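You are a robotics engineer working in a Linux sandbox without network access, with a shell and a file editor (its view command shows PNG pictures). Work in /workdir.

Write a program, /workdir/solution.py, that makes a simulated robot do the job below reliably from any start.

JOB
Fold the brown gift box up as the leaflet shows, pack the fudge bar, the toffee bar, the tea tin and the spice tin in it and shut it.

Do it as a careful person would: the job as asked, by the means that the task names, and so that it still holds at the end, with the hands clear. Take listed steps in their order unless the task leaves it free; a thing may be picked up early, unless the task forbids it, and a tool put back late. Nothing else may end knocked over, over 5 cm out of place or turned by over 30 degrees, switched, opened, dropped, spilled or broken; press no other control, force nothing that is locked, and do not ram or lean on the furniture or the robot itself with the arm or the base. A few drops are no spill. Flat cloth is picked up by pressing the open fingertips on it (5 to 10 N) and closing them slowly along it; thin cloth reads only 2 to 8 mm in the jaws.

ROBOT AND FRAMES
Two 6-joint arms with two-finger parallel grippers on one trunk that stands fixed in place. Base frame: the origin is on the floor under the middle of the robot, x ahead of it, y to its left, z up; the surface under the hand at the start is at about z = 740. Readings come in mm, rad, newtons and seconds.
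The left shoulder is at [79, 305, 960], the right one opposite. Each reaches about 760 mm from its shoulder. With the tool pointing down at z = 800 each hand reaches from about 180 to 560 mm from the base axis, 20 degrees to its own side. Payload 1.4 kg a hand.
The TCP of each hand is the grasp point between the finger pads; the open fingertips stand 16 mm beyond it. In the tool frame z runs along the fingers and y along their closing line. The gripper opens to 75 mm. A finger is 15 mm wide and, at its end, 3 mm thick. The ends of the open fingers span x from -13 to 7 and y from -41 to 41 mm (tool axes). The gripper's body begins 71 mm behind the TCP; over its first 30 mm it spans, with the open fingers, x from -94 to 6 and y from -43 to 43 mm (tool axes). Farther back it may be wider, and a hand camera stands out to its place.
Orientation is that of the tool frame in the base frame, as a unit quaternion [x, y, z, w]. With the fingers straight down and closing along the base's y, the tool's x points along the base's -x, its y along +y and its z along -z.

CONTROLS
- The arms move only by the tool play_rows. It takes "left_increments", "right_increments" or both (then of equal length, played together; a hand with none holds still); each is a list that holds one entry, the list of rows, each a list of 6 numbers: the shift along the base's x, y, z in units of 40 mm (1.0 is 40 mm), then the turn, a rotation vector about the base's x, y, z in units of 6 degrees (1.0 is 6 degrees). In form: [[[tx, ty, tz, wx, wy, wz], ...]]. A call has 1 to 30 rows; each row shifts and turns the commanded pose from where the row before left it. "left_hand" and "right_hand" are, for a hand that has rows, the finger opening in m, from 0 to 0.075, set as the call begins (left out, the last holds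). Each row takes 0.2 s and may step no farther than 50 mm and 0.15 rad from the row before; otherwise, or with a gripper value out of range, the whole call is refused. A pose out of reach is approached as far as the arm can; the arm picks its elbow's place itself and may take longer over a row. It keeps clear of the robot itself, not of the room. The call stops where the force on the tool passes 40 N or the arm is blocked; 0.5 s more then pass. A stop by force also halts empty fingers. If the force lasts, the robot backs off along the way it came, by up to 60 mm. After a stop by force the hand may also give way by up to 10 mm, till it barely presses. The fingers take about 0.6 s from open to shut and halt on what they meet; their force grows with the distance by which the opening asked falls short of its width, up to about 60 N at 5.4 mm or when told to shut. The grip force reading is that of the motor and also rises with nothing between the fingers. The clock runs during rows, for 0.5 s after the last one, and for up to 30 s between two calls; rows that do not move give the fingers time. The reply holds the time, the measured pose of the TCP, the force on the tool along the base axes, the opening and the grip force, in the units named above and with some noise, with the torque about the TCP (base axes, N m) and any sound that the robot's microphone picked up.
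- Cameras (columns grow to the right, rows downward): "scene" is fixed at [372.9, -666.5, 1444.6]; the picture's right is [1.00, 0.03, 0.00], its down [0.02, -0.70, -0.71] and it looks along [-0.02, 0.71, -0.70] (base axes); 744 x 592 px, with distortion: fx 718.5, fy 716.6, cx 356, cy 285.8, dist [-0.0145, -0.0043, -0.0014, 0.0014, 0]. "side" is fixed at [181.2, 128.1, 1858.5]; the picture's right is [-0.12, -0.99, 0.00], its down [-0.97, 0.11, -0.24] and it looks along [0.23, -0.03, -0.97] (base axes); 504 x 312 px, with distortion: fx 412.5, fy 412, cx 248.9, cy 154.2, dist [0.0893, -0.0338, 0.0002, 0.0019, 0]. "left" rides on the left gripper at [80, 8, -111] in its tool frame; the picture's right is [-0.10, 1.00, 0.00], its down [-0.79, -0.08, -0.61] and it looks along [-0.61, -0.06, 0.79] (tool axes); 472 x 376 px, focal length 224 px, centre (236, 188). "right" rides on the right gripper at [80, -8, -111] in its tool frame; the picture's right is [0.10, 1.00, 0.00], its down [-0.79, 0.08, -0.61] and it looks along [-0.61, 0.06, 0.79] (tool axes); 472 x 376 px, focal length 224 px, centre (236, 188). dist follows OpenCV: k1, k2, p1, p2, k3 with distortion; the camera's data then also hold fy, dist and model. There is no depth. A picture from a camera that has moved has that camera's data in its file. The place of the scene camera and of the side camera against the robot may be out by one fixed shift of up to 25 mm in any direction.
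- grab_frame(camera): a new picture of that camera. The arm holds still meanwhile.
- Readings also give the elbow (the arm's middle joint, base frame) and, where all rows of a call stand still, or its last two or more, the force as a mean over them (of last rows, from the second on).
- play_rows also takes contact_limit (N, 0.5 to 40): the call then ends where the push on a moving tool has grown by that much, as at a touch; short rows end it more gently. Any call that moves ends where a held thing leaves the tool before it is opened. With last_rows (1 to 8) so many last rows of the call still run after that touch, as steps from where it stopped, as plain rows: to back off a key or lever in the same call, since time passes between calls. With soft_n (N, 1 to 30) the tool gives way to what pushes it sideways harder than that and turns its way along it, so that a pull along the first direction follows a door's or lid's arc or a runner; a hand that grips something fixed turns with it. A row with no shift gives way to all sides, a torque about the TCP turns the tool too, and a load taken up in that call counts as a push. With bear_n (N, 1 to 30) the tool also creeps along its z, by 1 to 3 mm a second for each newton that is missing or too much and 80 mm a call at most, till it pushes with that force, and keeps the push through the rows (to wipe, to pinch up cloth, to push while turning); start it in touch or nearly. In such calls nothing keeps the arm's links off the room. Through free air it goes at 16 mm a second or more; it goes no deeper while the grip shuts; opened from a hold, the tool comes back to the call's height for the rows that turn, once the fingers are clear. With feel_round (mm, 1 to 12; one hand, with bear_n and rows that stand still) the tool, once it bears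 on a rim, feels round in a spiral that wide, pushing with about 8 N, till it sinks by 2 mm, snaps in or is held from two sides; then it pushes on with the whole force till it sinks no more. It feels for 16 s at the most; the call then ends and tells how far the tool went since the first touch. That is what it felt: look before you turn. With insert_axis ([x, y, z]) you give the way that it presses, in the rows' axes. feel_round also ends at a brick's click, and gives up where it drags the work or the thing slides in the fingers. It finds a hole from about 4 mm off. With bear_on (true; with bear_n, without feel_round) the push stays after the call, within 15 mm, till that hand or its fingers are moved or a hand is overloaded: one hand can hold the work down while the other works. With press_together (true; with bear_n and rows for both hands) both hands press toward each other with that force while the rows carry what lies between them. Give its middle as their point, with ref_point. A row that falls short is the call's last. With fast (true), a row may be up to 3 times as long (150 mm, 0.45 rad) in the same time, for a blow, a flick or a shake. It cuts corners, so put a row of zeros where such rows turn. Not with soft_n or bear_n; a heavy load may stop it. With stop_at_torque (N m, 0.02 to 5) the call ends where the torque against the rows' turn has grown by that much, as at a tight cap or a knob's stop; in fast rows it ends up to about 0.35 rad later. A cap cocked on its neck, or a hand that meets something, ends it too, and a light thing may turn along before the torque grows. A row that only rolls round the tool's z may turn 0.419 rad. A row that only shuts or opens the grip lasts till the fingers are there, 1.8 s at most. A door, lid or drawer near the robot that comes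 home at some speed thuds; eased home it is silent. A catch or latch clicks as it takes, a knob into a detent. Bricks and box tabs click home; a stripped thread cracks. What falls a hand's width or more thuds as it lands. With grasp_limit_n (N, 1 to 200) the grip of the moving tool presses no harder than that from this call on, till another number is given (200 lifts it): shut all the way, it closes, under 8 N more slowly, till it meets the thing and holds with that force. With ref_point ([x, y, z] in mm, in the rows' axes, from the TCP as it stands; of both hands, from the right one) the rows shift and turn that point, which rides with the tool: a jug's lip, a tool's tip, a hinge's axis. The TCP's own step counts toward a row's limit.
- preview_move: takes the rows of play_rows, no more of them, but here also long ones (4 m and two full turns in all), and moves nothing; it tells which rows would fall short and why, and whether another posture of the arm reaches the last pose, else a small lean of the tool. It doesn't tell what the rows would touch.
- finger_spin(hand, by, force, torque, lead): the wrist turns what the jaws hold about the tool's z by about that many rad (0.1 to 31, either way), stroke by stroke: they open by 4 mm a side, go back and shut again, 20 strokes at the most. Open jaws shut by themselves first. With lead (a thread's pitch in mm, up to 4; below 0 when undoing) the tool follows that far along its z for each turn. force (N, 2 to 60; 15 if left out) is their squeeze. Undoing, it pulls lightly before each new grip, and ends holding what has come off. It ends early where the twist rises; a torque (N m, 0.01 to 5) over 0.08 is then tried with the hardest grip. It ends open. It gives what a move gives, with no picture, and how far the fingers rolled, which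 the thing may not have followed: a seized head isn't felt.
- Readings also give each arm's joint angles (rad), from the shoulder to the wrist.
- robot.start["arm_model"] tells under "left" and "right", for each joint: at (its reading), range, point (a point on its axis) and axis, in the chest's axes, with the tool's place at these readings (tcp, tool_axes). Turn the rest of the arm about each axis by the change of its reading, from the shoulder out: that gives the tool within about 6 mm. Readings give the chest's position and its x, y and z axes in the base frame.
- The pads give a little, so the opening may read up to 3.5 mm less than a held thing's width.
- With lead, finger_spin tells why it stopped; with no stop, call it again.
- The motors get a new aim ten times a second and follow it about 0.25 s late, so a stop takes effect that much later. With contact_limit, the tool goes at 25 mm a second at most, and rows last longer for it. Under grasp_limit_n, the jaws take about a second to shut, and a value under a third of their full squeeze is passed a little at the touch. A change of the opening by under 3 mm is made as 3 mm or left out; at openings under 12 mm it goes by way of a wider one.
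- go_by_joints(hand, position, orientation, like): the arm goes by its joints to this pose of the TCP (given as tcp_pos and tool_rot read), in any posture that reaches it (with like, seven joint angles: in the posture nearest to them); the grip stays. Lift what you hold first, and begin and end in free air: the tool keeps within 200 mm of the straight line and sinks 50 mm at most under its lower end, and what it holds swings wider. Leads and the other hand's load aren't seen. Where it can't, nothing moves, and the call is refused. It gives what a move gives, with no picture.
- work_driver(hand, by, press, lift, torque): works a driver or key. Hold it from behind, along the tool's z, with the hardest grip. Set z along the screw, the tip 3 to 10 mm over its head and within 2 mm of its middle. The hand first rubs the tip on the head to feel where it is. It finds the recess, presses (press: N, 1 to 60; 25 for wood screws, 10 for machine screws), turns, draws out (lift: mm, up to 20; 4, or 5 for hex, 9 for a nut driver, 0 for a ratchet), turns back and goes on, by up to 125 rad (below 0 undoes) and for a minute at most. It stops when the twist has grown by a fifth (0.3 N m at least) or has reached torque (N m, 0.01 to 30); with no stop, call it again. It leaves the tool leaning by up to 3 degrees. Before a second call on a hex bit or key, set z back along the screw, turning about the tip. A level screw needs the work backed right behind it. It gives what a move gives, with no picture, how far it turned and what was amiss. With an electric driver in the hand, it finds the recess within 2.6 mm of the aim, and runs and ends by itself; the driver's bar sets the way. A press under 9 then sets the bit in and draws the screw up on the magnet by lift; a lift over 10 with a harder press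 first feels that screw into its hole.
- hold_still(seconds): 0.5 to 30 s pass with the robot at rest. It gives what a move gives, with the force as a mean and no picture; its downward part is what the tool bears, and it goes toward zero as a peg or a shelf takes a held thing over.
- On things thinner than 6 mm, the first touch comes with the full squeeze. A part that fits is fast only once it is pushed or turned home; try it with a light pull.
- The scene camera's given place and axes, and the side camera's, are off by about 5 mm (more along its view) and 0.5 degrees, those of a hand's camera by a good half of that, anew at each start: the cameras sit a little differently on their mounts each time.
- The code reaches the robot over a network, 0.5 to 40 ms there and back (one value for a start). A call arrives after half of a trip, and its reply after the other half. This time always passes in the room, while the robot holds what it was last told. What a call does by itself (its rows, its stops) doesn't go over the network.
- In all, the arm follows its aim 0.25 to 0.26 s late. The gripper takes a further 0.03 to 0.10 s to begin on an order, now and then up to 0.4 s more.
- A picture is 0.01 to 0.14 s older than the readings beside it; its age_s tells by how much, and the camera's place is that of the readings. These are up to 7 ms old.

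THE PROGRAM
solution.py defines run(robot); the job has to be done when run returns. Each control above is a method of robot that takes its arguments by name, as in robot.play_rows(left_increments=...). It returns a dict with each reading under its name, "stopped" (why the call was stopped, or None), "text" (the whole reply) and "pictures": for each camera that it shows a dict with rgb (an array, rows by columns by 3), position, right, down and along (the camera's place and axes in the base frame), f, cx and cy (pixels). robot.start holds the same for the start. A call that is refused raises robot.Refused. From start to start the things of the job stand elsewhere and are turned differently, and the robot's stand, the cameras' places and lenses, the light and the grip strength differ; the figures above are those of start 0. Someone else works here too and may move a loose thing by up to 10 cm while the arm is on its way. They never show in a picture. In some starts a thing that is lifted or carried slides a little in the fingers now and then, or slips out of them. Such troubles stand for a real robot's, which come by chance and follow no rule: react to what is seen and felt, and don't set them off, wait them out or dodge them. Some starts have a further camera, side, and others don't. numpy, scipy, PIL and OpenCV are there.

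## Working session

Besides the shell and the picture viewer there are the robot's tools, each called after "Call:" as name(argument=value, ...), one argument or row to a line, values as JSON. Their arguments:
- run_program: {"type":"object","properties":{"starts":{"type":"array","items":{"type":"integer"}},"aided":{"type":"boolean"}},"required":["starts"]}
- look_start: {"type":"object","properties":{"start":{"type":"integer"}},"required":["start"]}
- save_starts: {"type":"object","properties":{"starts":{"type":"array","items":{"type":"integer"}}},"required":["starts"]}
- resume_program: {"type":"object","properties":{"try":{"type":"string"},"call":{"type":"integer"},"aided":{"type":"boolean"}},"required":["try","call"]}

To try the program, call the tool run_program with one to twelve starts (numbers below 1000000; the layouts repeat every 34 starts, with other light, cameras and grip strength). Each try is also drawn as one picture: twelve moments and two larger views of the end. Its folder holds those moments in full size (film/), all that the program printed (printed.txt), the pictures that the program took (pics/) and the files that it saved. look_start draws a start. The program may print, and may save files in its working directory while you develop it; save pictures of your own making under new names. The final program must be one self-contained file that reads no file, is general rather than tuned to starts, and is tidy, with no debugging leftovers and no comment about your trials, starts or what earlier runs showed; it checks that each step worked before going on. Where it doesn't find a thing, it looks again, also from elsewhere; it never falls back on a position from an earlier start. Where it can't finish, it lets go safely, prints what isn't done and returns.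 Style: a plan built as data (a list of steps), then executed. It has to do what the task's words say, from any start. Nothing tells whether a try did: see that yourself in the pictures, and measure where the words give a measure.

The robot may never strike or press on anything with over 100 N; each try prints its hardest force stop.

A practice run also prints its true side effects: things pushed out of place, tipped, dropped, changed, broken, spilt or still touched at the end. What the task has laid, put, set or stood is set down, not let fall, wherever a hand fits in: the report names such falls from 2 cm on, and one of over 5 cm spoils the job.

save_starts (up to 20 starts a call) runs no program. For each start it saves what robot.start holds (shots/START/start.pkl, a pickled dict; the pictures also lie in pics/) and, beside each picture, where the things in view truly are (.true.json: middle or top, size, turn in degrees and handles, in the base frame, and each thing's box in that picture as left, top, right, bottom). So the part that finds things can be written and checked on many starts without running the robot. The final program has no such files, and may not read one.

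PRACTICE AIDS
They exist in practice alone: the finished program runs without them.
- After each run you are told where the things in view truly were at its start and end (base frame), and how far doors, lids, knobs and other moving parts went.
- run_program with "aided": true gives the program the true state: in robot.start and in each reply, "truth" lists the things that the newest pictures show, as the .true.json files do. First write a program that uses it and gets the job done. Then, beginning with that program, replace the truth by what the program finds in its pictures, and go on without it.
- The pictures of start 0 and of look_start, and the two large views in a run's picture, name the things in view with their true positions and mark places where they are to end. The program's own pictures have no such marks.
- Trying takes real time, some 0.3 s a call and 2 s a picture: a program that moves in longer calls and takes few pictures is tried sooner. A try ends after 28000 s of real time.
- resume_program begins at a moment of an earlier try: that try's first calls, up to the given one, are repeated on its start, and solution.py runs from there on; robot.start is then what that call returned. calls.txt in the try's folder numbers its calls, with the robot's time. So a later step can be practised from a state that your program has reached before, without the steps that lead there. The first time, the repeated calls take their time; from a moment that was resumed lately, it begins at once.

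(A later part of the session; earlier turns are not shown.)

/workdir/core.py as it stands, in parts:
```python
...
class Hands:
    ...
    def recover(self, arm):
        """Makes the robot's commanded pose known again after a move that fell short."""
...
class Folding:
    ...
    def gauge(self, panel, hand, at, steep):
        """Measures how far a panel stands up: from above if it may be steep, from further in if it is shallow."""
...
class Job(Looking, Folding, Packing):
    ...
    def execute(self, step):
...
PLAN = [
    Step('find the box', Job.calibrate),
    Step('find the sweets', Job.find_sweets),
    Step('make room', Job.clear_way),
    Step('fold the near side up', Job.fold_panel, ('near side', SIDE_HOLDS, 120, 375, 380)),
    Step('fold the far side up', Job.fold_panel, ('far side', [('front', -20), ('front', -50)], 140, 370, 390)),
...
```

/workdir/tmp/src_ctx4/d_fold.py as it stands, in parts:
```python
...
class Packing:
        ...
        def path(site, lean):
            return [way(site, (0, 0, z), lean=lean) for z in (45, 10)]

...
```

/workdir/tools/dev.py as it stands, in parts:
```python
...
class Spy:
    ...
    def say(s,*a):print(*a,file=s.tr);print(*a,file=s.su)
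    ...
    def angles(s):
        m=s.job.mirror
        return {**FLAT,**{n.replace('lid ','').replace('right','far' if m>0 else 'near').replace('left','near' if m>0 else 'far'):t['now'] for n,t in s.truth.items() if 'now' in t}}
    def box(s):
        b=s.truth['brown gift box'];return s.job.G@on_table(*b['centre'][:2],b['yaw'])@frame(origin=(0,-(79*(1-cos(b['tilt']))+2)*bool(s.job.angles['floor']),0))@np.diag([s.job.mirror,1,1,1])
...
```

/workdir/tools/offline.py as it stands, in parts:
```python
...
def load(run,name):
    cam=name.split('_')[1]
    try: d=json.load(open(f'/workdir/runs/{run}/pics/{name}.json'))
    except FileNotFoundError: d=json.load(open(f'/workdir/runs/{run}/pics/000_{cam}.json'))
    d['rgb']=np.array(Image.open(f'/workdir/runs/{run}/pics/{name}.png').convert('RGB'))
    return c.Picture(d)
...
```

```bash
cd /workdir && cat runs/089_start275/trace.txt | cut -c1-200
```

```text
7 gauge:1057 r e-2,2,0 F-5,-3,-2 w75 B:(384,90,1,28) FW:89 wt:89 iw:90 BW:28 ns:91 nw:24 nfe:90 nbe:87 fs:90 ffe:90 fbe:87 fud:(468,486,751,0) tof:(394,-419,751,0) tea:(365,398,751,0) spi:(508,-375,75
   look 9 gauge:1058 err 2,-4,0 nw 18/24
floor 90
10 gauge:1057 r e-1,2,-1 F4,2,1 w75 B:(383,101,1,28)
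   look 12 gauge:1058 err 1,-2,0 fw -2/0
floor 90
13 gauge:1057 r e-1,3,-1 F1,0,2 w75 
   look 15 gauge:1058 err 1,0,0 flap 1/0
floor 90
16 let_go:1595 l e0,-2,4 F2,0,0 w75 B:(384,90,1,28)
17 let_go:1596 l e-1,-3,1 F-3,-1,-3 w75 
18 let_go:1595 r e0,1,-3 F1,0,1 w75 
19 let_go:1596 r e-1,0,-1 F-5,-3,-1 w75 
20 park:897<let_go l e-1,0,1 F0,0,1 w75 
21 park:897<let_go r e2,0,3 F2,0,1 w75 
   spot 22 fud 4,-2 tea 4,0 tof 0,9 spi -2,-2
23 overlook:786 l e0,-3,2 F-4,2,0 w0 
   look 25 inspect:790<take_sto err 2,-3,0 BW 28/28
stock floor 90
26 approach:903<grip_tra l e-2,-2,3 F1,-1,2 w40 B:(383,101,1,28)
   look 28 approach:904<grip_tra err 1,-5,0
29 grip_tra:1029 l e-1,-1,2 F1,-1,2 w40 
30 grip_tra:1030 l e-3,1,1 F0,-1,0 w2 
31 grip_tra:1033 l e-1,-1,0 F0,0,2 w2 B:(380,99,2,0)
32 drag:1010 l e-1,-1,0 F-2,0,1 w2 B:(384,101,0,0)
33 shift_bo:1050 l e0,-1,0 F-2,0,1 w40 
34 overlook:786 l e3,-1,2 F-2,-1,-2 w40 
35 overlook:786 l e-2,0,1 F-3,2,0 w0 
   look 37 inspect:790<shift_bo err 0,1,0
shift floor 0
```

```bash
cd /workdir && cat > solution.py <<'E'
import sys,os,pickle,traceback; sys.path.insert(0,'/workdir/tools')
import dev,core,bench
from core import *
def run(robot):
    j=bench.load(robot,'088_start275',12);R=j.robot
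    j.angles['floor']=90;j.box=R.box();j.angles['floor']=0
    for a in j.hands.arms:j.hands.recover(a)
    try:
        j.gauge('near wing','lid',218,False);R.say('floor',j.angles['floor'])
        for step in PLAN[12:17]:R.say('==',step.title,j.execute(step),j.angles['floor'])
    except Exception:R.say(traceback.format_exc()[-700:])
    pickle.dump(dict(log=R.log),open('log.pkl','wb'))
E
```

```text
(no output)
```

Call:
resume_program(
  try="085_start275",
  call=374,
  aided=true,
)

```text
start 275: the program ran to its end; ended at 785 s after 158 calls; force stops 0; side effects: none; picture: runs/090_start275/film.png
truly, at the start (base frame, mm): brown gift box middle [462.0, 22.0, 741.0], turned 156.0 degrees; fudge bar middle [471.0, 487.0, 751.0], turned 90.0 degrees; brown gift box inside top [461.0, 20.0, 743.0], turned 156.0 degrees; toffee bar middle [230.0, -288.0, 751.0], turned 99.0 degrees; tea tin middle [397.0, 354.0, 751.0], turned -39.0 degrees; spice tin middle [506.0, -376.0, 751.0], turned -88.0 degrees; brown gift box right lid wing middle [288.0, -129.0, 741.0], turned to 0.0 degrees (shut 90.0, open 0.0); brown gift box lid middle [380.0, -165.0, 741.0], turned to 0.0 degrees (shut 90.0, open 0.0); brown gift box right back ear middle [320.0, -30.0, 741.0], turned to 0.0 degrees (shut 90.0, open 0.0); brown gift box back wall middle [420.0, -74.0, 741.0], turned to -0.0 degrees (shut 90.0, open 0.0); brown gift box lid flap middle [342.0, -252.0, 741.0], turned to 0.0 degrees (shut 90.0, open 0.0); brown gift box left lid wing middle [470.0, -208.0, 741.0], turned to 0.0 degrees (shut 90.0, open 0.0); brown gift box right side middle [361.0, 66.0, 741.0], turned to -0.0 degrees (shut 90.0, open 0.0); brown gift box left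 back ear middle [520.0, -117.0, 741.0], turned to 0.0 degrees (shut 90.0, open 0.0); brown gift box right front ear middle [403.0, 162.0, 741.0], turned to -0.0 degrees (shut 90.0, open 0.0); brown gift box left side middle [562.0, -22.0, 741.0], turned to -0.0 degrees (shut 90.0, open 0.0)
truly, at the end (base frame, mm): brown gift box middle [381.0, 31.0, 741.0], turned -180.0 degrees; fudge bar middle [471.0, 487.0, 751.0], turned 90.0 degrees; brown gift box inside top [381.0, 29.0, 743.0], turned -180.0 degrees; toffee bar middle [391.0, -419.0, 751.0], turned 70.0 degrees; tea tin middle [367.0, 399.0, 751.0], turned -29.0 degrees; spice tin middle [506.0, -376.0, 751.0], turned -88.0 degrees; brown gift box wall top middle [381.0, 107.0, 793.0], turned to 89.3 degrees (shut 90.0, open 0.0); brown gift box inner wall middle [381.0, 103.0, 767.0], turned to 89.9 degrees (shut 90.0, open 0.0); brown gift box front wall middle [381.0, 110.0, 767.0], turned to 89.4 degrees (shut 90.0, open 0.0); brown gift box left side middle [465.0, 31.0, 767.0], turned to 90.0 degrees (shut 90.0, open 0.0); brown gift box right side middle [298.0, 31.0, 767.0], turned to 91.0 degrees (shut 90.0, open 0.0); brown gift box left back ear middle [437.0, -47.0, 767.0], turned to 86.5 degrees (shut 90.0, open 0.0); brown gift box right back ear middle [326.0, -47.0, 766.0], turned to 86.4 degrees (shut 90.0, open 0.0); brown gift box lid flap middle [382.0, -233.0, 836.0], turned to 69.0 degrees (shut 90.0, open 0.0); brown gift box back wall middle [381.0, -72.0, 751.0], turned to 22.1 degrees (shut 90.0, open 0.0); brown gift box right lid wing middle [303.0, -160.0, 807.0], turned to 93.2 degrees (shut 90.0, open 0.0)
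truly, parts that move: brown gift box right lid wing turns from 90 (shut) to 0 (open) degrees: 0 at the start, 0 to 172 on the way, 93.2 at the end; brown gift box lid turns from 90 (shut) to 0 (open) degrees: 0 at the start, -3.5 to 0 on the way, -0.6 at the end; brown gift box right back ear turns from 90 (shut) to 0 (open) degrees: 0 at the start, 0 to 87.1 on the way, 86.4 at the end; brown gift box back wall turns from 90 (shut) to 0 (open) degrees: -0 at the start, -0 to 28.4 on the way, 22.1 at the end; brown gift box lid flap turns from 90 (shut) to 0 (open) degrees: 0 at the start, 0 to 134 on the way, 69 at the end; brown gift box left lid wing turns from 90 (shut) to 0 (open) degrees: 0 at the start, 0 to 172 on the way, 93.2 at the end; brown gift box right side turns from 90 (shut) to 0 (open) degrees: -0 at the start, -0 to 91 on the way, 91 at the end; brown gift box left back ear turns from 90 (shut) to 0 (open) degrees: 0 at the start, 0 to 87.3 on the way, 86.5 at the end
```

```bash
cd /workdir && grep -E "look|==|!!|rock_b|fold_pan:1082" runs/090_start275/trace.txt | cut -c1-120
```

```text
   look 9 gauge:1058 err 2,-4,0 nw 19/24
   look 12 approach:904<pinch err 1,-2,0
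18 fold_pan:1082 r e2,-2,1 F-4,-2,3 w2 B:(387,99,0,27) lid:-1 nw:119
21 rock_bac:886 r e2,-1,-1 F0,-1,-3 w40 B:(388,100,1,0)
   look 24 gauge:1058 err 1,0,-1 nw 61/61
== fold the near wing True 0
   look 27 approach:904<fold_pan err 4,0,-1
43 rock_bac:886 r e-1,2,-1 F-9,-6,0 w75 B:(386,100,0,0)
   look 46 gauge:1058 err 2,2,-1 fw 20/23
   look 49 approach:904<pinch err 3,0,-1
55 fold_pan:1082 r e3,2,0 F4,2,2 w2 fw:120
58 rock_bac:886 r e-1,2,-3 F-5,-4,0 w40 B:(382,102,0,0)
   look 61 gauge:1058 err 4,0,-1 fw 62/61
== fold the far wing True 0
   look 64 approach:904<fold_pan err 2,0,0
80 rock_bac:886 r e0,-1,-1 F0,-1,-1 w75 B:(381,109,0,0)
   look 83 gauge:1058 err 1,2,0 flap 14/24 VISION
   look 86 approach:904<fold_pan err 2,4,0
96 rock_bac:886 r e-2,-1,-1 F1,0,-3 w75 B:(381,109,0,0)
   look 99 gauge:1058 err 0,1,0 flap 46/44
   look 102 approach:904<pinch err 1,1,0
108 fold_pan:1082 r e0,2,2 F-4,-3,5 w2 flap:134
111 rock_bac:886 r e0,0,-1 F0,0,-2 w40 B:(384,101,0,0)
   look 114 gauge:1058 err 0,0,0 flap 72/69
== fold the flap True 0
115 overlook:786 r e-2,1,-2 F2,2,0 w0 
   look 117 inspect:790<square_u err 1,1,0 fw 61/61 nw 57/60
   look 123 approach:904<press_ov err 0,-2,0
   look 132 approach:904<press_ov err 5,-1,-1
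141 rock_bac:886 l e-3,1,-1 F3,-2,-2 w0 B:(384,104,0,0)
142 park:897<overlook l e0,1,0 F-2,1,-2 w0 
143 park:897<overlook l e-1,0,1 F2,-1,1 w75 
144 overlook:786 r e1,-1,0 F-3,-3,-2 w0 
   look 146 inspect:790<square_u err 2,0,0 fw 92/93 nw 93/93
== square the wings True 0
   look 150 approach:904<grip_tra err 3,0,0
155 overlook:786 l e1,-2,2 F0,-1,-3 w40 
156 overlook:786 l e-2,2,1 F-4,4,0 w0 
   look 158 inspect:790<shift_bo err 1,1,0
== slide the box to where both hands reach it True 0
```

```bash
cd /workdir && cp core.py solution.py && cp core.py solution_091.py && python -m pyflakes solution.py 2>&1 | head; awk 'length>140' solution.py | wc -l; grep -n "open(\|import dev\|truth" solution.py
```

```text
python3.13: No module named pyflakes
2
```

Call:
run_program(
  starts=[283,284,285,286,287,288,289,290,291,292,293,295],
)

```text
start 283: the program ran to its end; ended at 939 s after 608 calls; force stops 0; side effects: none; picture: runs/091_start283/film.png
truly, at the start (base frame, mm): brown gift box middle [453.0, 37.0, 741.0], turned -153.0 degrees; fudge bar middle [328.0, 367.0, 751.0], turned 136.0 degrees; brown gift box inside top [454.0, 36.0, 743.0], turned -153.0 degrees; toffee bar middle [347.0, -279.0, 751.0], turned -11.0 degrees; tea tin middle [450.0, 433.0, 751.0], turned -53.0 degrees; spice tin middle [282.0, -441.0, 751.0], turned 99.0 degrees; brown gift box inner wall middle [380.0, 182.0, 741.0], turned to -0.0 degrees (shut 90.0, open 0.0); brown gift box wall top middle [393.0, 157.0, 741.0], turned to -0.0 degrees (shut 90.0, open 0.0); brown gift box front wall middle [406.0, 131.0, 741.0], turned to -0.0 degrees (shut 90.0, open 0.0); brown gift box right back ear middle [403.0, -105.0, 741.0], turned to 0.0 degrees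 (shut 90.0, open 0.0); brown gift box right front ear middle [308.0, 82.0, 741.0], turned to -0.0 degrees (shut 90.0, open 0.0); brown gift box right side middle [356.0, -12.0, 741.0], turned to -0.0 degrees (shut 90.0, open 0.0); brown gift box left front ear middle [504.0, 181.0, 741.0], turned to -0.0 degrees (shut 90.0, open 0.0); brown gift box right lid wing middle [459.0, -192.0, 741.0], turned to 0.0 degrees (shut 90.0, open 0.0); brown gift box back wall middle [501.0, -56.0, 741.0], turned to -0.0 degrees (shut 90.0, open 0.0); brown gift box left side middle [551.0, 87.0, 741.0], turned to -0.0 degrees (shut 90.0, open 0.0)
truly, at the end (base frame, mm): brown gift box middle [385.0, 30.0, 741.0], turned -180.0 degrees; fudge bar middle [348.0, 57.0, 754.0], turned 91.0 degrees; brown gift box inside top [385.0, 28.0, 743.0], turned -180.0 degrees; toffee bar middle [420.0, -3.0, 754.0], turned 91.0 degrees; spice tin middle [348.0, -9.0, 754.0], turned -122.0 degrees; brown gift box wall top middle [385.0, 106.0, 793.0], turned to 89.6 degrees (shut 90.0, open 0.0); brown gift box right front ear middle [330.0, 105.0, 767.0], turned to 89.6 degrees (shut 90.0, open 0.0); brown gift box front wall middle [385.0, 109.0, 767.0], turned to 89.4 degrees (shut 90.0, open 0.0); brown gift box lid flap middle [385.0, 98.0, 773.0], turned to 87.8 degrees (shut 90.0, open 0.0); brown gift box inner wall middle [385.0, 102.0, 767.0], turned to 89.6 degrees (shut 90.0, open 0.0); brown gift box left front ear middle [439.0, 106.0, 767.0], turned to 89.6 degrees (shut 90.0, open 0.0); brown gift box back wall middle [386.0, -50.0, 767.0], turned to 87.5 degrees (shut 90.0, open 0.0); brown gift box lid middle [385.0, 23.0, 793.0], turned to 91.8 degrees (shut 90.0,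 open 0.0); brown gift box right lid wing middle [307.0, 26.0, 774.0], turned to 92.4 degrees (shut 90.0, open 0.0); brown gift box right side middle [301.0, 29.0, 767.0], turned to 89.9 degrees (shut 90.0, open 0.0); brown gift box left back ear middle [441.0, -46.0, 767.0], turned to 89.5 degrees (shut 90.0, open 0.0)
truly, parts that move: brown gift box inner wall turns from 90 (shut) to 0 (open) degrees: -0 at the start, -0 to 109.2 on the way, 89.6 at the end; brown gift box wall top turns from 90 (shut) to 0 (open) degrees: -0 at the start, -0 to 97.8 on the way, 89.6 at the end; brown gift box front wall turns from 90 (shut) to 0 (open) degrees: -0 at the start, -0 to 90.5 on the way, 89.4 at the end; brown gift box right back ear turns from 90 (shut) to 0 (open) degrees: 0 at the start, -77.8 to 169.7 on the way, 89.5 at the end; brown gift box right front ear turns from 90 (shut) to 0 (open) degrees: -0 at the start, -77.9 to 169.2 on the way, 89.6 at the end; brown gift box right side turns from 90 (shut) to 0 (open) degrees: -0 at the start, -0 to 161 on the way, 89.9 at the end; brown gift box left front ear turns from 90 (shut) to 0 (open) degrees: -0 at the start, -76.7 to 171.6 on the way, 89.6 at the end; brown gift box right lid wing turns from 90 (shut) to 0 (open) degrees: 0 at the start, 0 to 172 on the way, 92.4 at the end
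The box is folded, packed and shut.

start 284: the program ran to its end; ended at 946 s after 617 calls; force stops 2, the hardest at 40 N; side effects: none; picture: runs/091_start284/film.png
truly, at the start (base frame, mm): brown gift box middle [460.0, 65.0, 741.0], turned 143.0 degrees; fudge bar middle [503.0, 307.0, 751.0], turned 139.0 degrees; brown gift box inside top [459.0, 63.0, 743.0], turned 143.0 degrees; toffee bar middle [711.0, -298.0, 751.0], turned -97.0 degrees; tea tin middle [629.0, 309.0, 751.0], turned -63.0 degrees; spice tin middle [515.0, -340.0, 751.0], turned 26.0 degrees; brown gift box lid middle [336.0, -97.0, 741.0], turned to -0.0 degrees (shut 90.0, open 0.0); brown gift box lid flap middle [278.0, -173.0, 741.0], turned to 0.0 degrees (shut 90.0, open 0.0); brown gift box right lid wing middle [256.0, -40.0, 741.0], turned to 0.0 degrees (shut 90.0, open 0.0); brown gift box left lid wing middle [413.0, -160.0, 741.0], turned to 0.0 degrees (shut 90.0, open 0.0); brown gift box back wall middle [397.0, -18.0, 741.0], turned to -0.0 degrees (shut 90.0, open 0.0); brown gift box right back ear middle [310.0, 49.0, 741.0], turned to 0.0 degrees (shut 90.0, open 0.0); brown gift box left back ear middle [484.0, -85.0, 741.0], turned to 0.0 degrees (shut 90.0, open 0.0); brown gift box right side middle [373.0, 131.0, 741.0], turned to -0.0 degrees (shut 90.0, open 0.0); brown gift box left side middle [547.0, -2.0, 741.0], turned to -0.0 degrees (shut 90.0, open 0.0); brown gift box right front ear middle [437.0, 215.0, 741.0], turned to -0.0 degrees (shut 90.0, open 0.0)
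truly, at the end (base frame, mm): brown gift box middle [387.0, 32.0, 741.0], turned -180.0 degrees; fudge bar middle [352.0, 61.0, 754.0], turned 90.0 degrees; brown gift box inside top [387.0, 30.0, 743.0], turned -180.0 degrees; toffee bar middle [420.0, -5.0, 754.0], turned 90.0 degrees; tea tin middle [425.0, 63.0, 754.0], turned -155.0 degrees; spice tin middle [348.0, -9.0, 754.0], turned 122.0 degrees; brown gift box wall top middle [387.0, 108.0, 793.0], turned to 88.9 degrees (shut 90.0, open 0.0); brown gift box right front ear middle [332.0, 108.0, 767.0], turned to 89.6 degrees (shut 90.0, open 0.0); brown gift box front wall middle [387.0, 111.0, 767.0], turned to 89.4 degrees (shut 90.0, open 0.0); brown gift box lid flap middle [387.0, 100.0, 774.0], turned to 87.9 degrees (shut 90.0, open 0.0); brown gift box inner wall middle [387.0, 104.0, 767.0], turned to 90.3 degrees (shut 90.0, open 0.0); brown gift box left front ear middle [442.0, 108.0, 767.0], turned to 89.6 degrees (shut 90.0, open 0.0); brown gift box right back ear middle [331.0, -44.0, 767.0], turned to 89.4 degrees (shut 90.0, open 0.0); brown gift box back wall middle [387.0, -48.0, 767.0], turned to 87.5 degrees (shut 90.0, open 0.0); brown gift box lid middle [387.0, 25.0, 794.0], turned to 91.7 degrees (shut 90.0, open 0.0); brown gift box right lid wing middle [308.0, 28.0, 774.0], turned to 91.3 degrees (shut 90.0, open 0.0)
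truly, parts that move: brown gift box lid turns from 90 (shut) to 0 (open) degrees: -0 at the start, -1.5 to 92.7 on the way, 91.7 at the end; brown gift box lid flap turns from 90 (shut) to 0 (open) degrees: 0 at the start, 0 to 135.1 on the way, 87.9 at the end; brown gift box right lid wing turns from 90 (shut) to 0 (open) degrees: 0 at the start, 0 to 172 on the way, 91.3 at the end; brown gift box left lid wing turns from 90 (shut) to 0 (open) degrees: 0 at the start, 0 to 172 on the way, 92.8 at the end; brown gift box back wall turns from 90 (shut) to 0 (open) degrees: -0 at the start, -1.7 to 90.5 on the way, 87.5 at the end; brown gift box right back ear turns from 90 (shut) to 0 (open) degrees: 0 at the start, -77 to 169 on the way, 89.4 at the end; brown gift box left back ear turns from 90 (shut) to 0 (open) degrees: 0 at the start, -76.1 to 171.8 on the way, 89.4 at the end; brown gift box right side turns from 90 (shut) to 0 (open) degrees: -0 at the start, -0 to 160.7 on the way, 89.7 at the end
fold the near side up: the left hand was held up
The box is folded, packed and shut.

start 285: the program ran to its end; ended at 989 s after 656 calls; force stops 0; side effects: none; picture: runs/091_start285/film.png
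truly, at the start (base frame, mm): brown gift box middle [456.0, 40.0, 741.0], turned -44.0 degrees; fudge bar middle [649.0, 380.0, 751.0], turned 25.0 degrees; brown gift box inside top [457.0, 41.0, 743.0], turned -44.0 degrees; toffee bar middle [366.0, -286.0, 751.0], turned 74.0 degrees; tea tin middle [437.0, 303.0, 751.0], turned -140.0 degrees; spice tin middle [550.0, -225.0, 751.0], turned 171.0 degrees; brown gift box inner wall middle [343.0, -77.0, 741.0], turned to -0.0 degrees (shut 90.0, open 0.0); brown gift box wall top middle [363.0, -57.0, 741.0], turned to -0.0 degrees (shut 90.0, open 0.0); brown gift box front wall middle [383.0, -36.0, 741.0], turned to -0.0 degrees (shut 90.0, open 0.0); brown gift box right front ear middle [462.0, -112.0, 741.0], turned to -0.0 degrees (shut 90.0, open 0.0); brown gift box left front ear middle [304.0, 40.0, 741.0], turned to -0.0 degrees (shut 90.0, open 0.0); brown gift box right side middle [535.0, -36.0, 741.0], turned to -0.0 degrees (shut 90.0, open 0.0); brown gift box left side middle [376.0, 116.0, 741.0], turned to -0.0 degrees (shut 90.0, open 0.0); brown gift box back wall middle [528.0, 115.0, 741.0], turned to -0.0 degrees (shut 90.0, open 0.0); brown gift box right back ear middle [607.0, 39.0, 741.0], turned to 0.0 degrees (shut 90.0, open 0.0); brown gift box left back ear middle [449.0, 191.0, 741.0], turned to 0.0 degrees (shut 90.0, open 0.0)
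truly, at the end (base frame, mm): brown gift box middle [384.0, -35.0, 741.0], turned 0.0 degrees; fudge bar middle [418.0, -3.0, 754.0], turned -90.0 degrees; brown gift box inside top [384.0, -33.0, 743.0], turned 0.0 degrees; toffee bar middle [346.0, -64.0, 754.0], turned 90.0 degrees; tea tin middle [351.0, 6.0, 754.0], turned 125.0 degrees; spice tin middle [420.0, -66.0, 754.0], turned -127.0 degrees; brown gift box wall top middle [384.0, -111.0, 793.0], turned to 88.7 degrees (shut 90.0, open 0.0); brown gift box left front ear middle [329.0, -111.0, 767.0], turned to 89.6 degrees (shut 90.0, open 0.0); brown gift box front wall middle [384.0, -114.0, 767.0], turned to 89.4 degrees (shut 90.0, open 0.0); brown gift box lid flap middle [384.0, -103.0, 774.0], turned to 88.0 degrees (shut 90.0, open 0.0); brown gift box inner wall middle [384.0, -107.0, 768.0], turned to 90.5 degrees (shut 90.0, open 0.0); brown gift box left back ear middle [329.0, 41.0, 767.0], turned to 89.5 degrees (shut 90.0, open 0.0); brown gift box back wall middle [384.0, 45.0, 767.0], turned to 87.4 degrees (shut 90.0, open 0.0); brown gift box lid middle [384.0, -28.0, 794.0], turned to 91.6 degrees (shut 90.0, open 0.0); brown gift box left lid wing middle [305.0, -31.0, 774.0], turned to 91.9 degrees (shut 90.0, open 0.0); brown gift box left side middle [300.0, -35.0, 767.0], turned to 90.3 degrees (shut 90.0, open 0.0)
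truly, parts that move: brown gift box inner wall turns from 90 (shut) to 0 (open) degrees: -0 at the start, -0 to 114.3 on the way, 90.5 at the end; brown gift box wall top turns from 90 (shut) to 0 (open) degrees: -0 at the start, -0.1 to 97.6 on the way, 88.7 at the end; brown gift box front wall turns from 90 (shut) to 0 (open) degrees: -0 at the start, -0 to 90.5 on the way, 89.4 at the end; brown gift box right front ear turns from 90 (shut) to 0 (open) degrees: -0 at the start, -76 to 171.3 on the way, 89.8 at the end; brown gift box left front ear turns from 90 (shut) to 0 (open) degrees: -0 at the start, -77.4 to 169.7 on the way, 89.6 at the end; brown gift box right side turns from 90 (shut) to 0 (open) degrees: -0 at the start, -0 to 160.7 on the way, 90 at the end; brown gift box left side turns from 90 (shut) to 0 (open) degrees: -0 at the start, -0 to 160.8 on the way, 90.3 at the end; brown gift box back wall turns from 90 (shut) to 0 (open) degrees: -0 at the start, -2.2 to 90.5 on the way, 87.4 at the end
start the front wall: the right hand was held up
pack the spice tin: the right hand was held up
The box is folded, packed and shut.

start 286: the program ran to its end; ended at 934 s after 597 calls; force stops 0; side effects: none; picture: runs/091_start286/film.png
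truly, at the start (base frame, mm): brown gift box middle [468.0, -61.0, 741.0], turned 145.0 degrees; fudge bar middle [551.0, 259.0, 751.0], turned -104.0 degrees; brown gift box inside top [467.0, -62.0, 743.0], turned 145.0 degrees; toffee bar middle [445.0, -437.0, 751.0], turned 138.0 degrees; tea tin middle [422.0, 381.0, 751.0], turned -106.0 degrees; spice tin middle [279.0, -388.0, 751.0], turned 41.0 degrees; brown gift box right front ear middle [438.0, 88.0, 741.0], turned to -0.0 degrees (shut 90.0, open 0.0); brown gift box right side middle [378.0, 2.0, 741.0], turned to -0.0 degrees (shut 90.0, open 0.0); brown gift box right lid wing middle [268.0, -175.0, 741.0], turned to 0.0 degrees (shut 90.0, open 0.0); brown gift box right back ear middle [319.0, -84.0, 741.0], turned to 0.0 degrees (shut 90.0, open 0.0); brown gift box lid middle [351.0, -229.0, 741.0], turned to 0.0 degrees (shut 90.0, open 0.0); brown gift box back wall middle [408.0, -147.0, 741.0], turned to -0.0 degrees (shut 90.0, open 0.0); brown gift box lid flap middle [297.0, -306.0, 741.0], turned to 0.0 degrees (shut 90.0, open 0.0); brown gift box front wall middle [528.0, 25.0, 741.0], turned to -0.0 degrees (shut 90.0, open 0.0); brown gift box wall top middle [545.0, 49.0, 741.0], turned to -0.0 degrees (shut 90.0, open 0.0); brown gift box inner wall middle [561.0, 72.0, 741.0], turned to -0.0 degrees (shut 90.0, open 0.0)
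truly, at the end (base frame, mm): brown gift box middle [384.0, 29.0, 741.0], turned -179.0 degrees; fudge bar middle [347.0, 57.0, 754.0], turned 90.0 degrees; brown gift box inside top [384.0, 27.0, 743.0], turned -179.0 degrees; toffee bar middle [419.0, -7.0, 754.0], turned -90.0 degrees; tea tin middle [419.0, 62.0, 754.0], turned 158.0 degrees; spice tin middle [349.0, -13.0, 754.0], turned -179.0 degrees; brown gift box wall top middle [384.0, 105.0, 793.0], turned to 89.2 degrees (shut 90.0, open 0.0); brown gift box right front ear middle [329.0, 104.0, 767.0], turned to 89.6 degrees (shut 90.0, open 0.0); brown gift box front wall middle [384.0, 108.0, 767.0], turned to 89.4 degrees (shut 90.0, open 0.0); brown gift box lid flap middle [384.0, 96.0, 774.0], turned to 87.9 degrees (shut 90.0, open 0.0); brown gift box inner wall middle [384.0, 101.0, 767.0], turned to 90.0 degrees (shut 90.0, open 0.0); brown gift box left front ear middle [438.0, 105.0, 767.0], turned to 89.6 degrees (shut 90.0, open 0.0); brown gift box right back ear middle [330.0, -48.0, 767.0], turned to 89.5 degrees (shut 90.0, open 0.0); brown gift box back wall middle [385.0, -52.0, 767.0], turned to 87.5 degrees (shut 90.0, open 0.0); brown gift box lid middle [384.0, 21.0, 794.0], turned to 91.7 degrees (shut 90.0, open 0.0); brown gift box right lid wing middle [306.0, 24.0, 774.0], turned to 93.9 degrees (shut 90.0, open 0.0)
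truly, parts that move: brown gift box right front ear turns from 90 (shut) to 0 (open) degrees: -0 at the start, -77.9 to 169.9 on the way, 89.6 at the end; brown gift box right side turns from 90 (shut) to 0 (open) degrees: -0 at the start, -0 to 161.1 on the way, 90.5 at the end; brown gift box right lid wing turns from 90 (shut) to 0 (open) degrees: 0 at the start, 0 to 172 on the way, 93.9 at the end; brown gift box right back ear turns from 90 (shut) to 0 (open) degrees: 0 at the start, -77.8 to 169.4 on the way, 89.5 at the end; brown gift box lid turns from 90 (shut) to 0 (open) degrees: 0 at the start, -2.6 to 92.1 on the way, 91.7 at the end; brown gift box back wall turns from 90 (shut) to 0 (open) degrees: -0 at the start, -1.8 to 90.5 on the way, 87.5 at the end; brown gift box lid flap turns from 90 (shut) to 0 (open) degrees: 0 at the start, 0 to 134.7 on the way, 87.9 at the end; brown gift box front wall turns from 90 (shut) to 0 (open) degrees: -0 at the start, -0 to 90.5 on the way, 89.4 at the end
The box is folded, packed and shut.

start 287: the program ran to its end; ended at 1027 s after 682 calls; force stops 2, the hardest at 40 N; side effects: none; picture: runs/091_start287/film.png
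truly, at the start (base frame, mm): brown gift box middle [549.0, 63.0, 741.0], turned 25.0 degrees; fudge bar middle [437.0, 422.0, 751.0], turned -3.0 degrees; brown gift box inside top [548.0, 65.0, 743.0], turned 25.0 degrees; toffee bar middle [390.0, -151.0, 751.0], turned 124.0 degrees; tea tin middle [615.0, 491.0, 751.0], turned -5.0 degrees; spice tin middle [478.0, -276.0, 751.0], turned -26.0 degrees; brown gift box left lid wing middle [372.0, 211.0, 741.0], turned to 0.0 degrees (shut 90.0, open 0.0); brown gift box lid flap middle [424.0, 336.0, 741.0], turned to 0.0 degrees (shut 90.0, open 0.0); brown gift box lid middle [464.0, 249.0, 741.0], turned to 0.0 degrees (shut 90.0, open 0.0); brown gift box left back ear middle [406.0, 113.0, 741.0], turned to 0.0 degrees (shut 90.0, open 0.0); brown gift box left side middle [449.0, 18.0, 741.0], turned to -0.0 degrees (shut 90.0, open 0.0); brown gift box left front ear middle [493.0, -78.0, 741.0], turned to -0.0 degrees (shut 90.0, open 0.0); brown gift box back wall middle [505.0, 159.0, 741.0], turned to -0.0 degrees (shut 90.0, open 0.0); brown gift box right lid wing middle [553.0, 293.0, 741.0], turned to 0.0 degrees (shut 90.0, open 0.0); brown gift box right back ear middle [605.0, 204.0, 741.0], turned to 0.0 degrees (shut 90.0, open 0.0); brown gift box front wall middle [592.0, -32.0, 741.0], turned to -0.0 degrees (shut 90.0, open 0.0)
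truly, at the end (base frame, mm): brown gift box middle [384.0, -31.0, 741.0], turned -1.0 degrees; fudge bar middle [419.0, 2.0, 754.0], turned -91.0 degrees; brown gift box inside top [384.0, -29.0, 743.0], turned -1.0 degrees; toffee bar middle [347.0, -60.0, 754.0], turned -91.0 degrees; tea tin middle [349.0, 10.0, 754.0], turned -121.0 degrees; spice tin middle [419.0, -63.0, 754.0], turned 48.0 degrees; brown gift box wall top middle [383.0, -107.0, 793.0], turned to 89.3 degrees (shut 90.0, open 0.0); brown gift box left front ear middle [329.0, -106.0, 767.0], turned to 89.6 degrees (shut 90.0, open 0.0); brown gift box front wall middle [383.0, -110.0, 767.0], turned to 89.4 degrees (shut 90.0, open 0.0); brown gift box lid flap middle [383.0, -99.0, 773.0], turned to 87.8 degrees (shut 90.0, open 0.0); brown gift box inner wall middle [383.0, -103.0, 767.0], turned to 89.9 degrees (shut 90.0, open 0.0); brown gift box right front ear middle [438.0, -107.0, 767.0], turned to 89.6 degrees (shut 90.0, open 0.0); brown gift box left back ear middle [329.0, 46.0, 767.0], turned to 89.5 degrees (shut 90.0, open 0.0); brown gift box back wall middle [385.0, 49.0, 767.0], turned to 87.5 degrees (shut 90.0, open 0.0); brown gift box lid middle [384.0, -24.0, 793.0], turned to 91.7 degrees (shut 90.0, open 0.0); brown gift box left lid wing middle [305.0, -26.0, 774.0], turned to 92.6 degrees (shut 90.0, open 0.0)
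truly, parts that move: brown gift box left lid wing turns from 90 (shut) to 0 (open) degrees: 0 at the start, 0 to 172 on the way, 92.6 at the end; brown gift box lid flap turns from 90 (shut) to 0 (open) degrees: 0 at the start, 0 to 134.4 on the way, 87.8 at the end; brown gift box lid turns from 90 (shut) to 0 (open) degrees: 0 at the start, -2.8 to 94.3 on the way, 91.7 at the end; brown gift box left back ear turns from 90 (shut) to 0 (open) degrees: 0 at the start, -76.9 to 170.4 on the way, 89.5 at the end; brown gift box left side turns from 90 (shut) to 0 (open) degrees: -0 at the start, -0 to 160.7 on the way, 90.6 at the end; brown gift box left front ear turns from 90 (shut) to 0 (open) degrees: -0 at the start, -76.9 to 170 on the way, 89.6 at the end; brown gift box back wall turns from 90 (shut) to 0 (open) degrees: -0 at the start, -1.7 to 90.5 on the way, 87.5 at the end; brown gift box right lid wing turns from 90 (shut) to 0 (open) degrees: 0 at the start, 0 to 172 on the way, 91.7 at the end
fold the flap: the left hand was held up
The box is folded, packed and shut.

start 288: the program ran to its end; ended at 946 s after 611 calls; force stops 2, the hardest at 40 N; side effects: none; picture: runs/091_start288/film.png
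truly, at the start (base frame, mm): brown gift box middle [434.0, -24.0, 741.0], turned -7.0 degrees; fudge bar middle [488.0, 325.0, 751.0], turned 163.0 degrees; brown gift box inside top [434.0, -22.0, 743.0], turned -7.0 degrees; toffee bar middle [454.0, -302.0, 751.0], turned -47.0 degrees; tea tin middle [492.0, 403.0, 751.0], turned -104.0 degrees; spice tin middle [334.0, -289.0, 751.0], turned -165.0 degrees; brown gift box left front ear middle [313.0, -116.0, 741.0], turned to -0.0 degrees (shut 90.0, open 0.0); brown gift box left lid wing middle [359.0, 194.0, 741.0], turned to 0.0 degrees (shut 90.0, open 0.0); brown gift box left back ear middle [337.0, 92.0, 741.0], turned to 0.0 degrees (shut 90.0, open 0.0); brown gift box lid middle [457.0, 179.0, 741.0], turned to 0.0 degrees (shut 90.0, open 0.0); brown gift box left side middle [325.0, -11.0, 741.0], turned to -0.0 degrees (shut 90.0, open 0.0); brown gift box front wall middle [422.0, -128.0, 741.0], turned to -0.0 degrees (shut 90.0, open 0.0); brown gift box wall top middle [419.0, -157.0, 741.0], turned to -0.0 degrees (shut 90.0, open 0.0); brown gift box inner wall middle [415.0, -185.0, 741.0], turned to -0.0 degrees (shut 90.0, open 0.0); brown gift box back wall middle [446.0, 80.0, 741.0], turned to -0.0 degrees (shut 90.0, open 0.0); brown gift box lid flap middle [468.0, 273.0, 741.0], turned to 0.0 degrees (shut 90.0, open 0.0)
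truly, at the end (base frame, mm): brown gift box middle [384.0, -33.0, 741.0], turned 0.0 degrees; fudge bar middle [418.0, -1.0, 754.0], turned 90.0 degrees; brown gift box inside top [384.0, -31.0, 743.0], turned 0.0 degrees; toffee bar middle [348.0, -59.0, 754.0], turned 91.0 degrees; tea tin middle [346.0, 8.0, 754.0], turned 150.0 degrees; spice tin middle [419.0, -65.0, 754.0], turned -62.0 degrees; brown gift box wall top middle [385.0, -109.0, 793.0], turned to 89.2 degrees (shut 90.0, open 0.0); brown gift box left front ear middle [330.0, -109.0, 767.0], turned to 89.6 degrees (shut 90.0, open 0.0); brown gift box front wall middle [385.0, -112.0, 767.0], turned to 89.4 degrees (shut 90.0, open 0.0); brown gift box lid flap middle [384.0, -100.0, 774.0], turned to 88.1 degrees (shut 90.0, open 0.0); brown gift box inner wall middle [384.0, -105.0, 767.0], turned to 90.0 degrees (shut 90.0, open 0.0); brown gift box right front ear middle [439.0, -108.0, 767.0], turned to 89.6 degrees (shut 90.0, open 0.0); brown gift box left back ear middle [328.0, 43.0, 767.0], turned to 89.5 degrees (shut 90.0, open 0.0); brown gift box back wall middle [384.0, 48.0, 767.0], turned to 87.4 degrees (shut 90.0, open 0.0); brown gift box lid middle [384.0, -26.0, 794.0], turned to 91.4 degrees (shut 90.0, open 0.0); brown gift box left lid wing middle [306.0, -29.0, 774.0], turned to 93.5 degrees (shut 90.0, open 0.0)
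truly, parts that move: brown gift box left front ear turns from 90 (shut) to 0 (open) degrees: -0 at the start, -77.8 to 170.5 on the way, 89.6 at the end; brown gift box left lid wing turns from 90 (shut) to 0 (open) degrees: 0 at the start, 0 to 172 on the way, 93.5 at the end; brown gift box left back ear turns from 90 (shut) to 0 (open) degrees: 0 at the start, -77.8 to 171.8 on the way, 89.5 at the end; brown gift box lid turns from 90 (shut) to 0 (open) degrees: 0 at the start, -1.8 to 93.2 on the way, 91.4 at the end; brown gift box left side turns from 90 (shut) to 0 (open) degrees: -0 at the start, -0 to 160.9 on the way, 89.9 at the end; brown gift box front wall turns from 90 (shut) to 0 (open) degrees: -0 at the start, -0 to 90.5 on the way, 89.4 at the end; brown gift box wall top turns from 90 (shut) to 0 (open) degrees: -0 at the start, -0.1 to 97.8 on the way, 89.2 at the end; brown gift box inner wall turns from 90 (shut) to 0 (open) degrees: -0 at the start, -0 to 113.4 on the way, 90 at the end
The box is folded, packed and shut.

start 289: the program ran to its end; ended at 950 s after 619 calls; force stops 0; side effects: none; picture: runs/091_start289/film.png
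truly, at the start (base frame, mm): brown gift box middle [385.0, 202.0, 741.0], turned 150.0 degrees; fudge bar middle [375.0, 422.0, 751.0], turned -123.0 degrees; brown gift box inside top [384.0, 200.0, 743.0], turned 150.0 degrees; toffee bar middle [291.0, -214.0, 751.0], turned 79.0 degrees; tea tin middle [279.0, 452.0, 751.0], turned -119.0 degrees; spice tin middle [353.0, -451.0, 751.0], turned 105.0 degrees; brown gift box lid middle [282.0, 25.0, 741.0], turned to -0.0 degrees (shut 90.0, open 0.0); brown gift box lid flap middle [234.0, -56.0, 741.0], turned to 0.0 degrees (shut 90.0, open 0.0); brown gift box left lid wing middle [366.0, -27.0, 741.0], turned to 0.0 degrees (shut 90.0, open 0.0); brown gift box right lid wing middle [195.0, 73.0, 741.0], turned to 0.0 degrees (shut 90.0, open 0.0); brown gift box back wall middle [332.0, 111.0, 741.0], turned to -0.0 degrees (shut 90.0, open 0.0); brown gift box right side middle [291.0, 257.0, 741.0], turned to 0.0 degrees (shut 90.0, open 0.0); brown gift box left back ear middle [427.0, 56.0, 741.0], turned to 0.0 degrees (shut 90.0, open 0.0); brown gift box right back ear middle [238.0, 167.0, 741.0], turned to 0.0 degrees (shut 90.0, open 0.0); brown gift box right front ear middle [344.0, 348.0, 741.0], turned to -0.0 degrees (shut 90.0, open 0.0); brown gift box front wall middle [438.0, 292.0, 741.0], turned to -0.0 degrees (shut 90.0, open 0.0)
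truly, at the end (base frame, mm): brown gift box middle [387.0, 32.0, 741.0], turned -180.0 degrees; fudge bar middle [350.0, 59.0, 754.0], turned 89.0 degrees; brown gift box inside top [387.0, 31.0, 743.0], turned -180.0 degrees; toffee bar middle [423.0, -3.0, 754.0], turned 91.0 degrees; tea tin middle [422.0, 63.0, 754.0], turned 102.0 degrees; brown gift box wall top middle [387.0, 108.0, 793.0], turned to 89.6 degrees (shut 90.0, open 0.0); brown gift box right front ear middle [332.0, 108.0, 767.0], turned to 89.6 degrees (shut 90.0, open 0.0); brown gift box front wall middle [387.0, 112.0, 767.0], turned to 89.4 degrees (shut 90.0, open 0.0); brown gift box lid flap middle [387.0, 100.0, 773.0], turned to 87.8 degrees (shut 90.0, open 0.0); brown gift box inner wall middle [387.0, 105.0, 767.0], turned to 89.6 degrees (shut 90.0, open 0.0); brown gift box right back ear middle [332.0, -44.0, 767.0], turned to 89.4 degrees (shut 90.0, open 0.0); brown gift box back wall middle [387.0, -48.0, 767.0], turned to 87.5 degrees (shut 90.0, open 0.0); brown gift box lid middle [387.0, 25.0, 793.0], turned to 91.8 degrees (shut 90.0, open 0.0); brown gift box right lid wing middle [309.0, 28.0, 774.0], turned to 93.6 degrees (shut 90.0, open 0.0); brown gift box right side middle [303.0, 32.0, 767.0], turned to 89.7 degrees (shut 90.0, open 0.0); brown gift box left back ear middle [443.0, -43.0, 767.0], turned to 89.4 degrees (shut 90.0, open 0.0)
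truly, parts that move: brown gift box lid turns from 90 (shut) to 0 (open) degrees: -0 at the start, -2.3 to 92.1 on the way, 91.8 at the end; brown gift box lid flap turns from 90 (shut) to 0 (open) degrees: 0 at the start, 0 to 134 on the way, 87.8 at the end; brown gift box left lid wing turns from 90 (shut) to 0 (open) degrees: 0 at the start, 0 to 172 on the way, 95 at the end; brown gift box right lid wing turns from 90 (shut) to 0 (open) degrees: 0 at the start, 0 to 172 on the way, 93.6 at the end; brown gift box back wall turns from 90 (shut) to 0 (open) degrees: -0 at the start, -1.6 to 90.5 on the way, 87.5 at the end; brown gift box right side turns from 90 (shut) to 0 (open) degrees: 0 at the start, 0 to 160.7 on the way, 89.7 at the end; brown gift box left back ear turns from 90 (shut) to 0 (open) degrees: 0 at the start, -78 to 172 on the way, 89.4 at the end; brown gift box right back ear turns from 90 (shut) to 0 (open) degrees: 0 at the start, -76.9 to 167.2 on the way, 89.4 at the end
The box is folded, packed and shut.

start 290: the program ran to its end; ended at 1032 s after 696 calls; force stops 3, the hardest at 40 N; side effects: none; picture: runs/091_start290/film.png
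truly, at the start (base frame, mm): brown gift box middle [452.0, -73.0, 741.0], turned -165.0 degrees; fudge bar middle [564.0, 143.0, 751.0], turned -55.0 degrees; brown gift box inside top [452.0, -75.0, 743.0], turned -165.0 degrees; toffee bar middle [315.0, -590.0, 751.0], turned -63.0 degrees; tea tin middle [370.0, 235.0, 751.0], turned -39.0 degrees; spice tin middle [342.0, -382.0, 751.0], turned -20.0 degrees; brown gift box right lid wing middle [411.0, -300.0, 741.0], turned to 0.0 degrees (shut 90.0, open 0.0); brown gift box right back ear middle [374.0, -203.0, 741.0], turned to 0.0 degrees (shut 90.0, open 0.0); brown gift box right front ear middle [318.0, -1.0, 741.0], turned to -0.0 degrees (shut 90.0, open 0.0); brown gift box lid middle [506.0, -270.0, 741.0], turned to 0.0 degrees (shut 90.0, open 0.0); brown gift box back wall middle [480.0, -174.0, 741.0], turned to -0.0 degrees (shut 90.0, open 0.0); brown gift box inner wall middle [409.0, 83.0, 741.0], turned to -0.0 degrees (shut 90.0, open 0.0); brown gift box wall top middle [416.0, 55.0, 741.0], turned to -0.0 degrees (shut 90.0, open 0.0); brown gift box front wall middle [424.0, 28.0, 741.0], turned to -0.0 degrees (shut 90.0, open 0.0); brown gift box right side middle [346.0, -103.0, 741.0], turned to -0.0 degrees (shut 90.0, open 0.0); brown gift box lid flap middle [531.0, -362.0, 741.0], turned to 0.0 degrees (shut 90.0, open 0.0)
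truly, at the end (base frame, mm): brown gift box middle [383.0, 32.0, 741.0], turned -180.0 degrees; fudge bar middle [346.0, 60.0, 754.0], turned -90.0 degrees; brown gift box inside top [383.0, 31.0, 743.0], turned -180.0 degrees; toffee bar middle [418.0, -2.0, 754.0], turned 90.0 degrees; spice tin middle [348.0, -9.0, 754.0], turned 89.0 degrees; brown gift box wall top middle [383.0, 108.0, 793.0], turned to 88.6 degrees (shut 90.0, open 0.0); brown gift box right front ear middle [329.0, 108.0, 767.0], turned to 89.6 degrees (shut 90.0, open 0.0); brown gift box front wall middle [383.0, 112.0, 767.0], turned to 89.4 degrees (shut 90.0, open 0.0); brown gift box lid flap middle [383.0, 100.0, 773.0], turned to 87.8 degrees (shut 90.0, open 0.0); brown gift box inner wall middle [383.0, 104.0, 768.0], turned to 90.6 degrees (shut 90.0, open 0.0); brown gift box left front ear middle [438.0, 108.0, 767.0], turned to 89.6 degrees (shut 90.0, open 0.0); brown gift box right back ear middle [328.0, -44.0, 767.0], turned to 89.5 degrees (shut 90.0, open 0.0); brown gift box back wall middle [383.0, -48.0, 767.0], turned to 87.5 degrees (shut 90.0, open 0.0); brown gift box lid middle [383.0, 25.0, 793.0], turned to 91.8 degrees (shut 90.0, open 0.0); brown gift box right lid wing middle [304.0, 28.0, 774.0], turned to 91.3 degrees (shut 90.0, open 0.0); brown gift box right side middle [299.0, 32.0, 767.0], turned to 90.6 degrees (shut 90.0, open 0.0)
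truly, parts that move: brown gift box right lid wing turns from 90 (shut) to 0 (open) degrees: 0 at the start, 0 to 172 on the way, 91.3 at the end; brown gift box right back ear turns from 90 (shut) to 0 (open) degrees: 0 at the start, -78 to 171.9 on the way, 89.5 at the end; brown gift box right front ear turns from 90 (shut) to 0 (open) degrees: -0 at the start, -78 to 170.2 on the way, 89.6 at the end; brown gift box lid turns from 90 (shut) to 0 (open) degrees: 0 at the start, -3.5 to 92.1 on the way, 91.8 at the end; brown gift box back wall turns from 90 (shut) to 0 (open) degrees: -0 at the start, -1.6 to 90.5 on the way, 87.5 at the end; brown gift box inner wall turns from 90 (shut) to 0 (open) degrees: -0 at the start, -0 to 114.5 on the way, 90.6 at the end; brown gift box wall top turns from 90 (shut) to 0 (open) degrees: -0 at the start, -0 to 98 on the way, 88.6 at the end; brown gift box front wall turns from 90 (shut) to 0 (open) degrees: -0 at the start, -0 to 90.5 on the way, 89.4 at the end
fold the flap: the right hand was held up
fold the flap: the right hand was held up
The box is folded, packed and shut.

start 291: the program ran to its end; ended at 871 s after 567 calls; force stops 0; side effects: none; picture: runs/091_start291/film.png
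truly, at the start (base frame, mm): brown gift box middle [469.0, -20.0, 741.0], turned 148.0 degrees; fudge bar middle [361.0, 397.0, 751.0], turned 120.0 degrees; brown gift box inside top [468.0, -22.0, 743.0], turned 148.0 degrees; toffee bar middle [453.0, -414.0, 751.0], turned 139.0 degrees; tea tin middle [483.0, 259.0, 751.0], turned -129.0 degrees; spice tin middle [586.0, -231.0, 751.0], turned 81.0 degrees; brown gift box lid flap middle [311.0, -274.0, 741.0], turned to 0.0 degrees (shut 90.0, open 0.0); brown gift box left lid wing middle [443.0, -249.0, 741.0], turned to 0.0 degrees (shut 90.0, open 0.0); brown gift box lid middle [361.0, -194.0, 741.0], turned to 0.0 degrees (shut 90.0, open 0.0); brown gift box right lid wing middle [275.0, -144.0, 741.0], turned to 0.0 degrees (shut 90.0, open 0.0)
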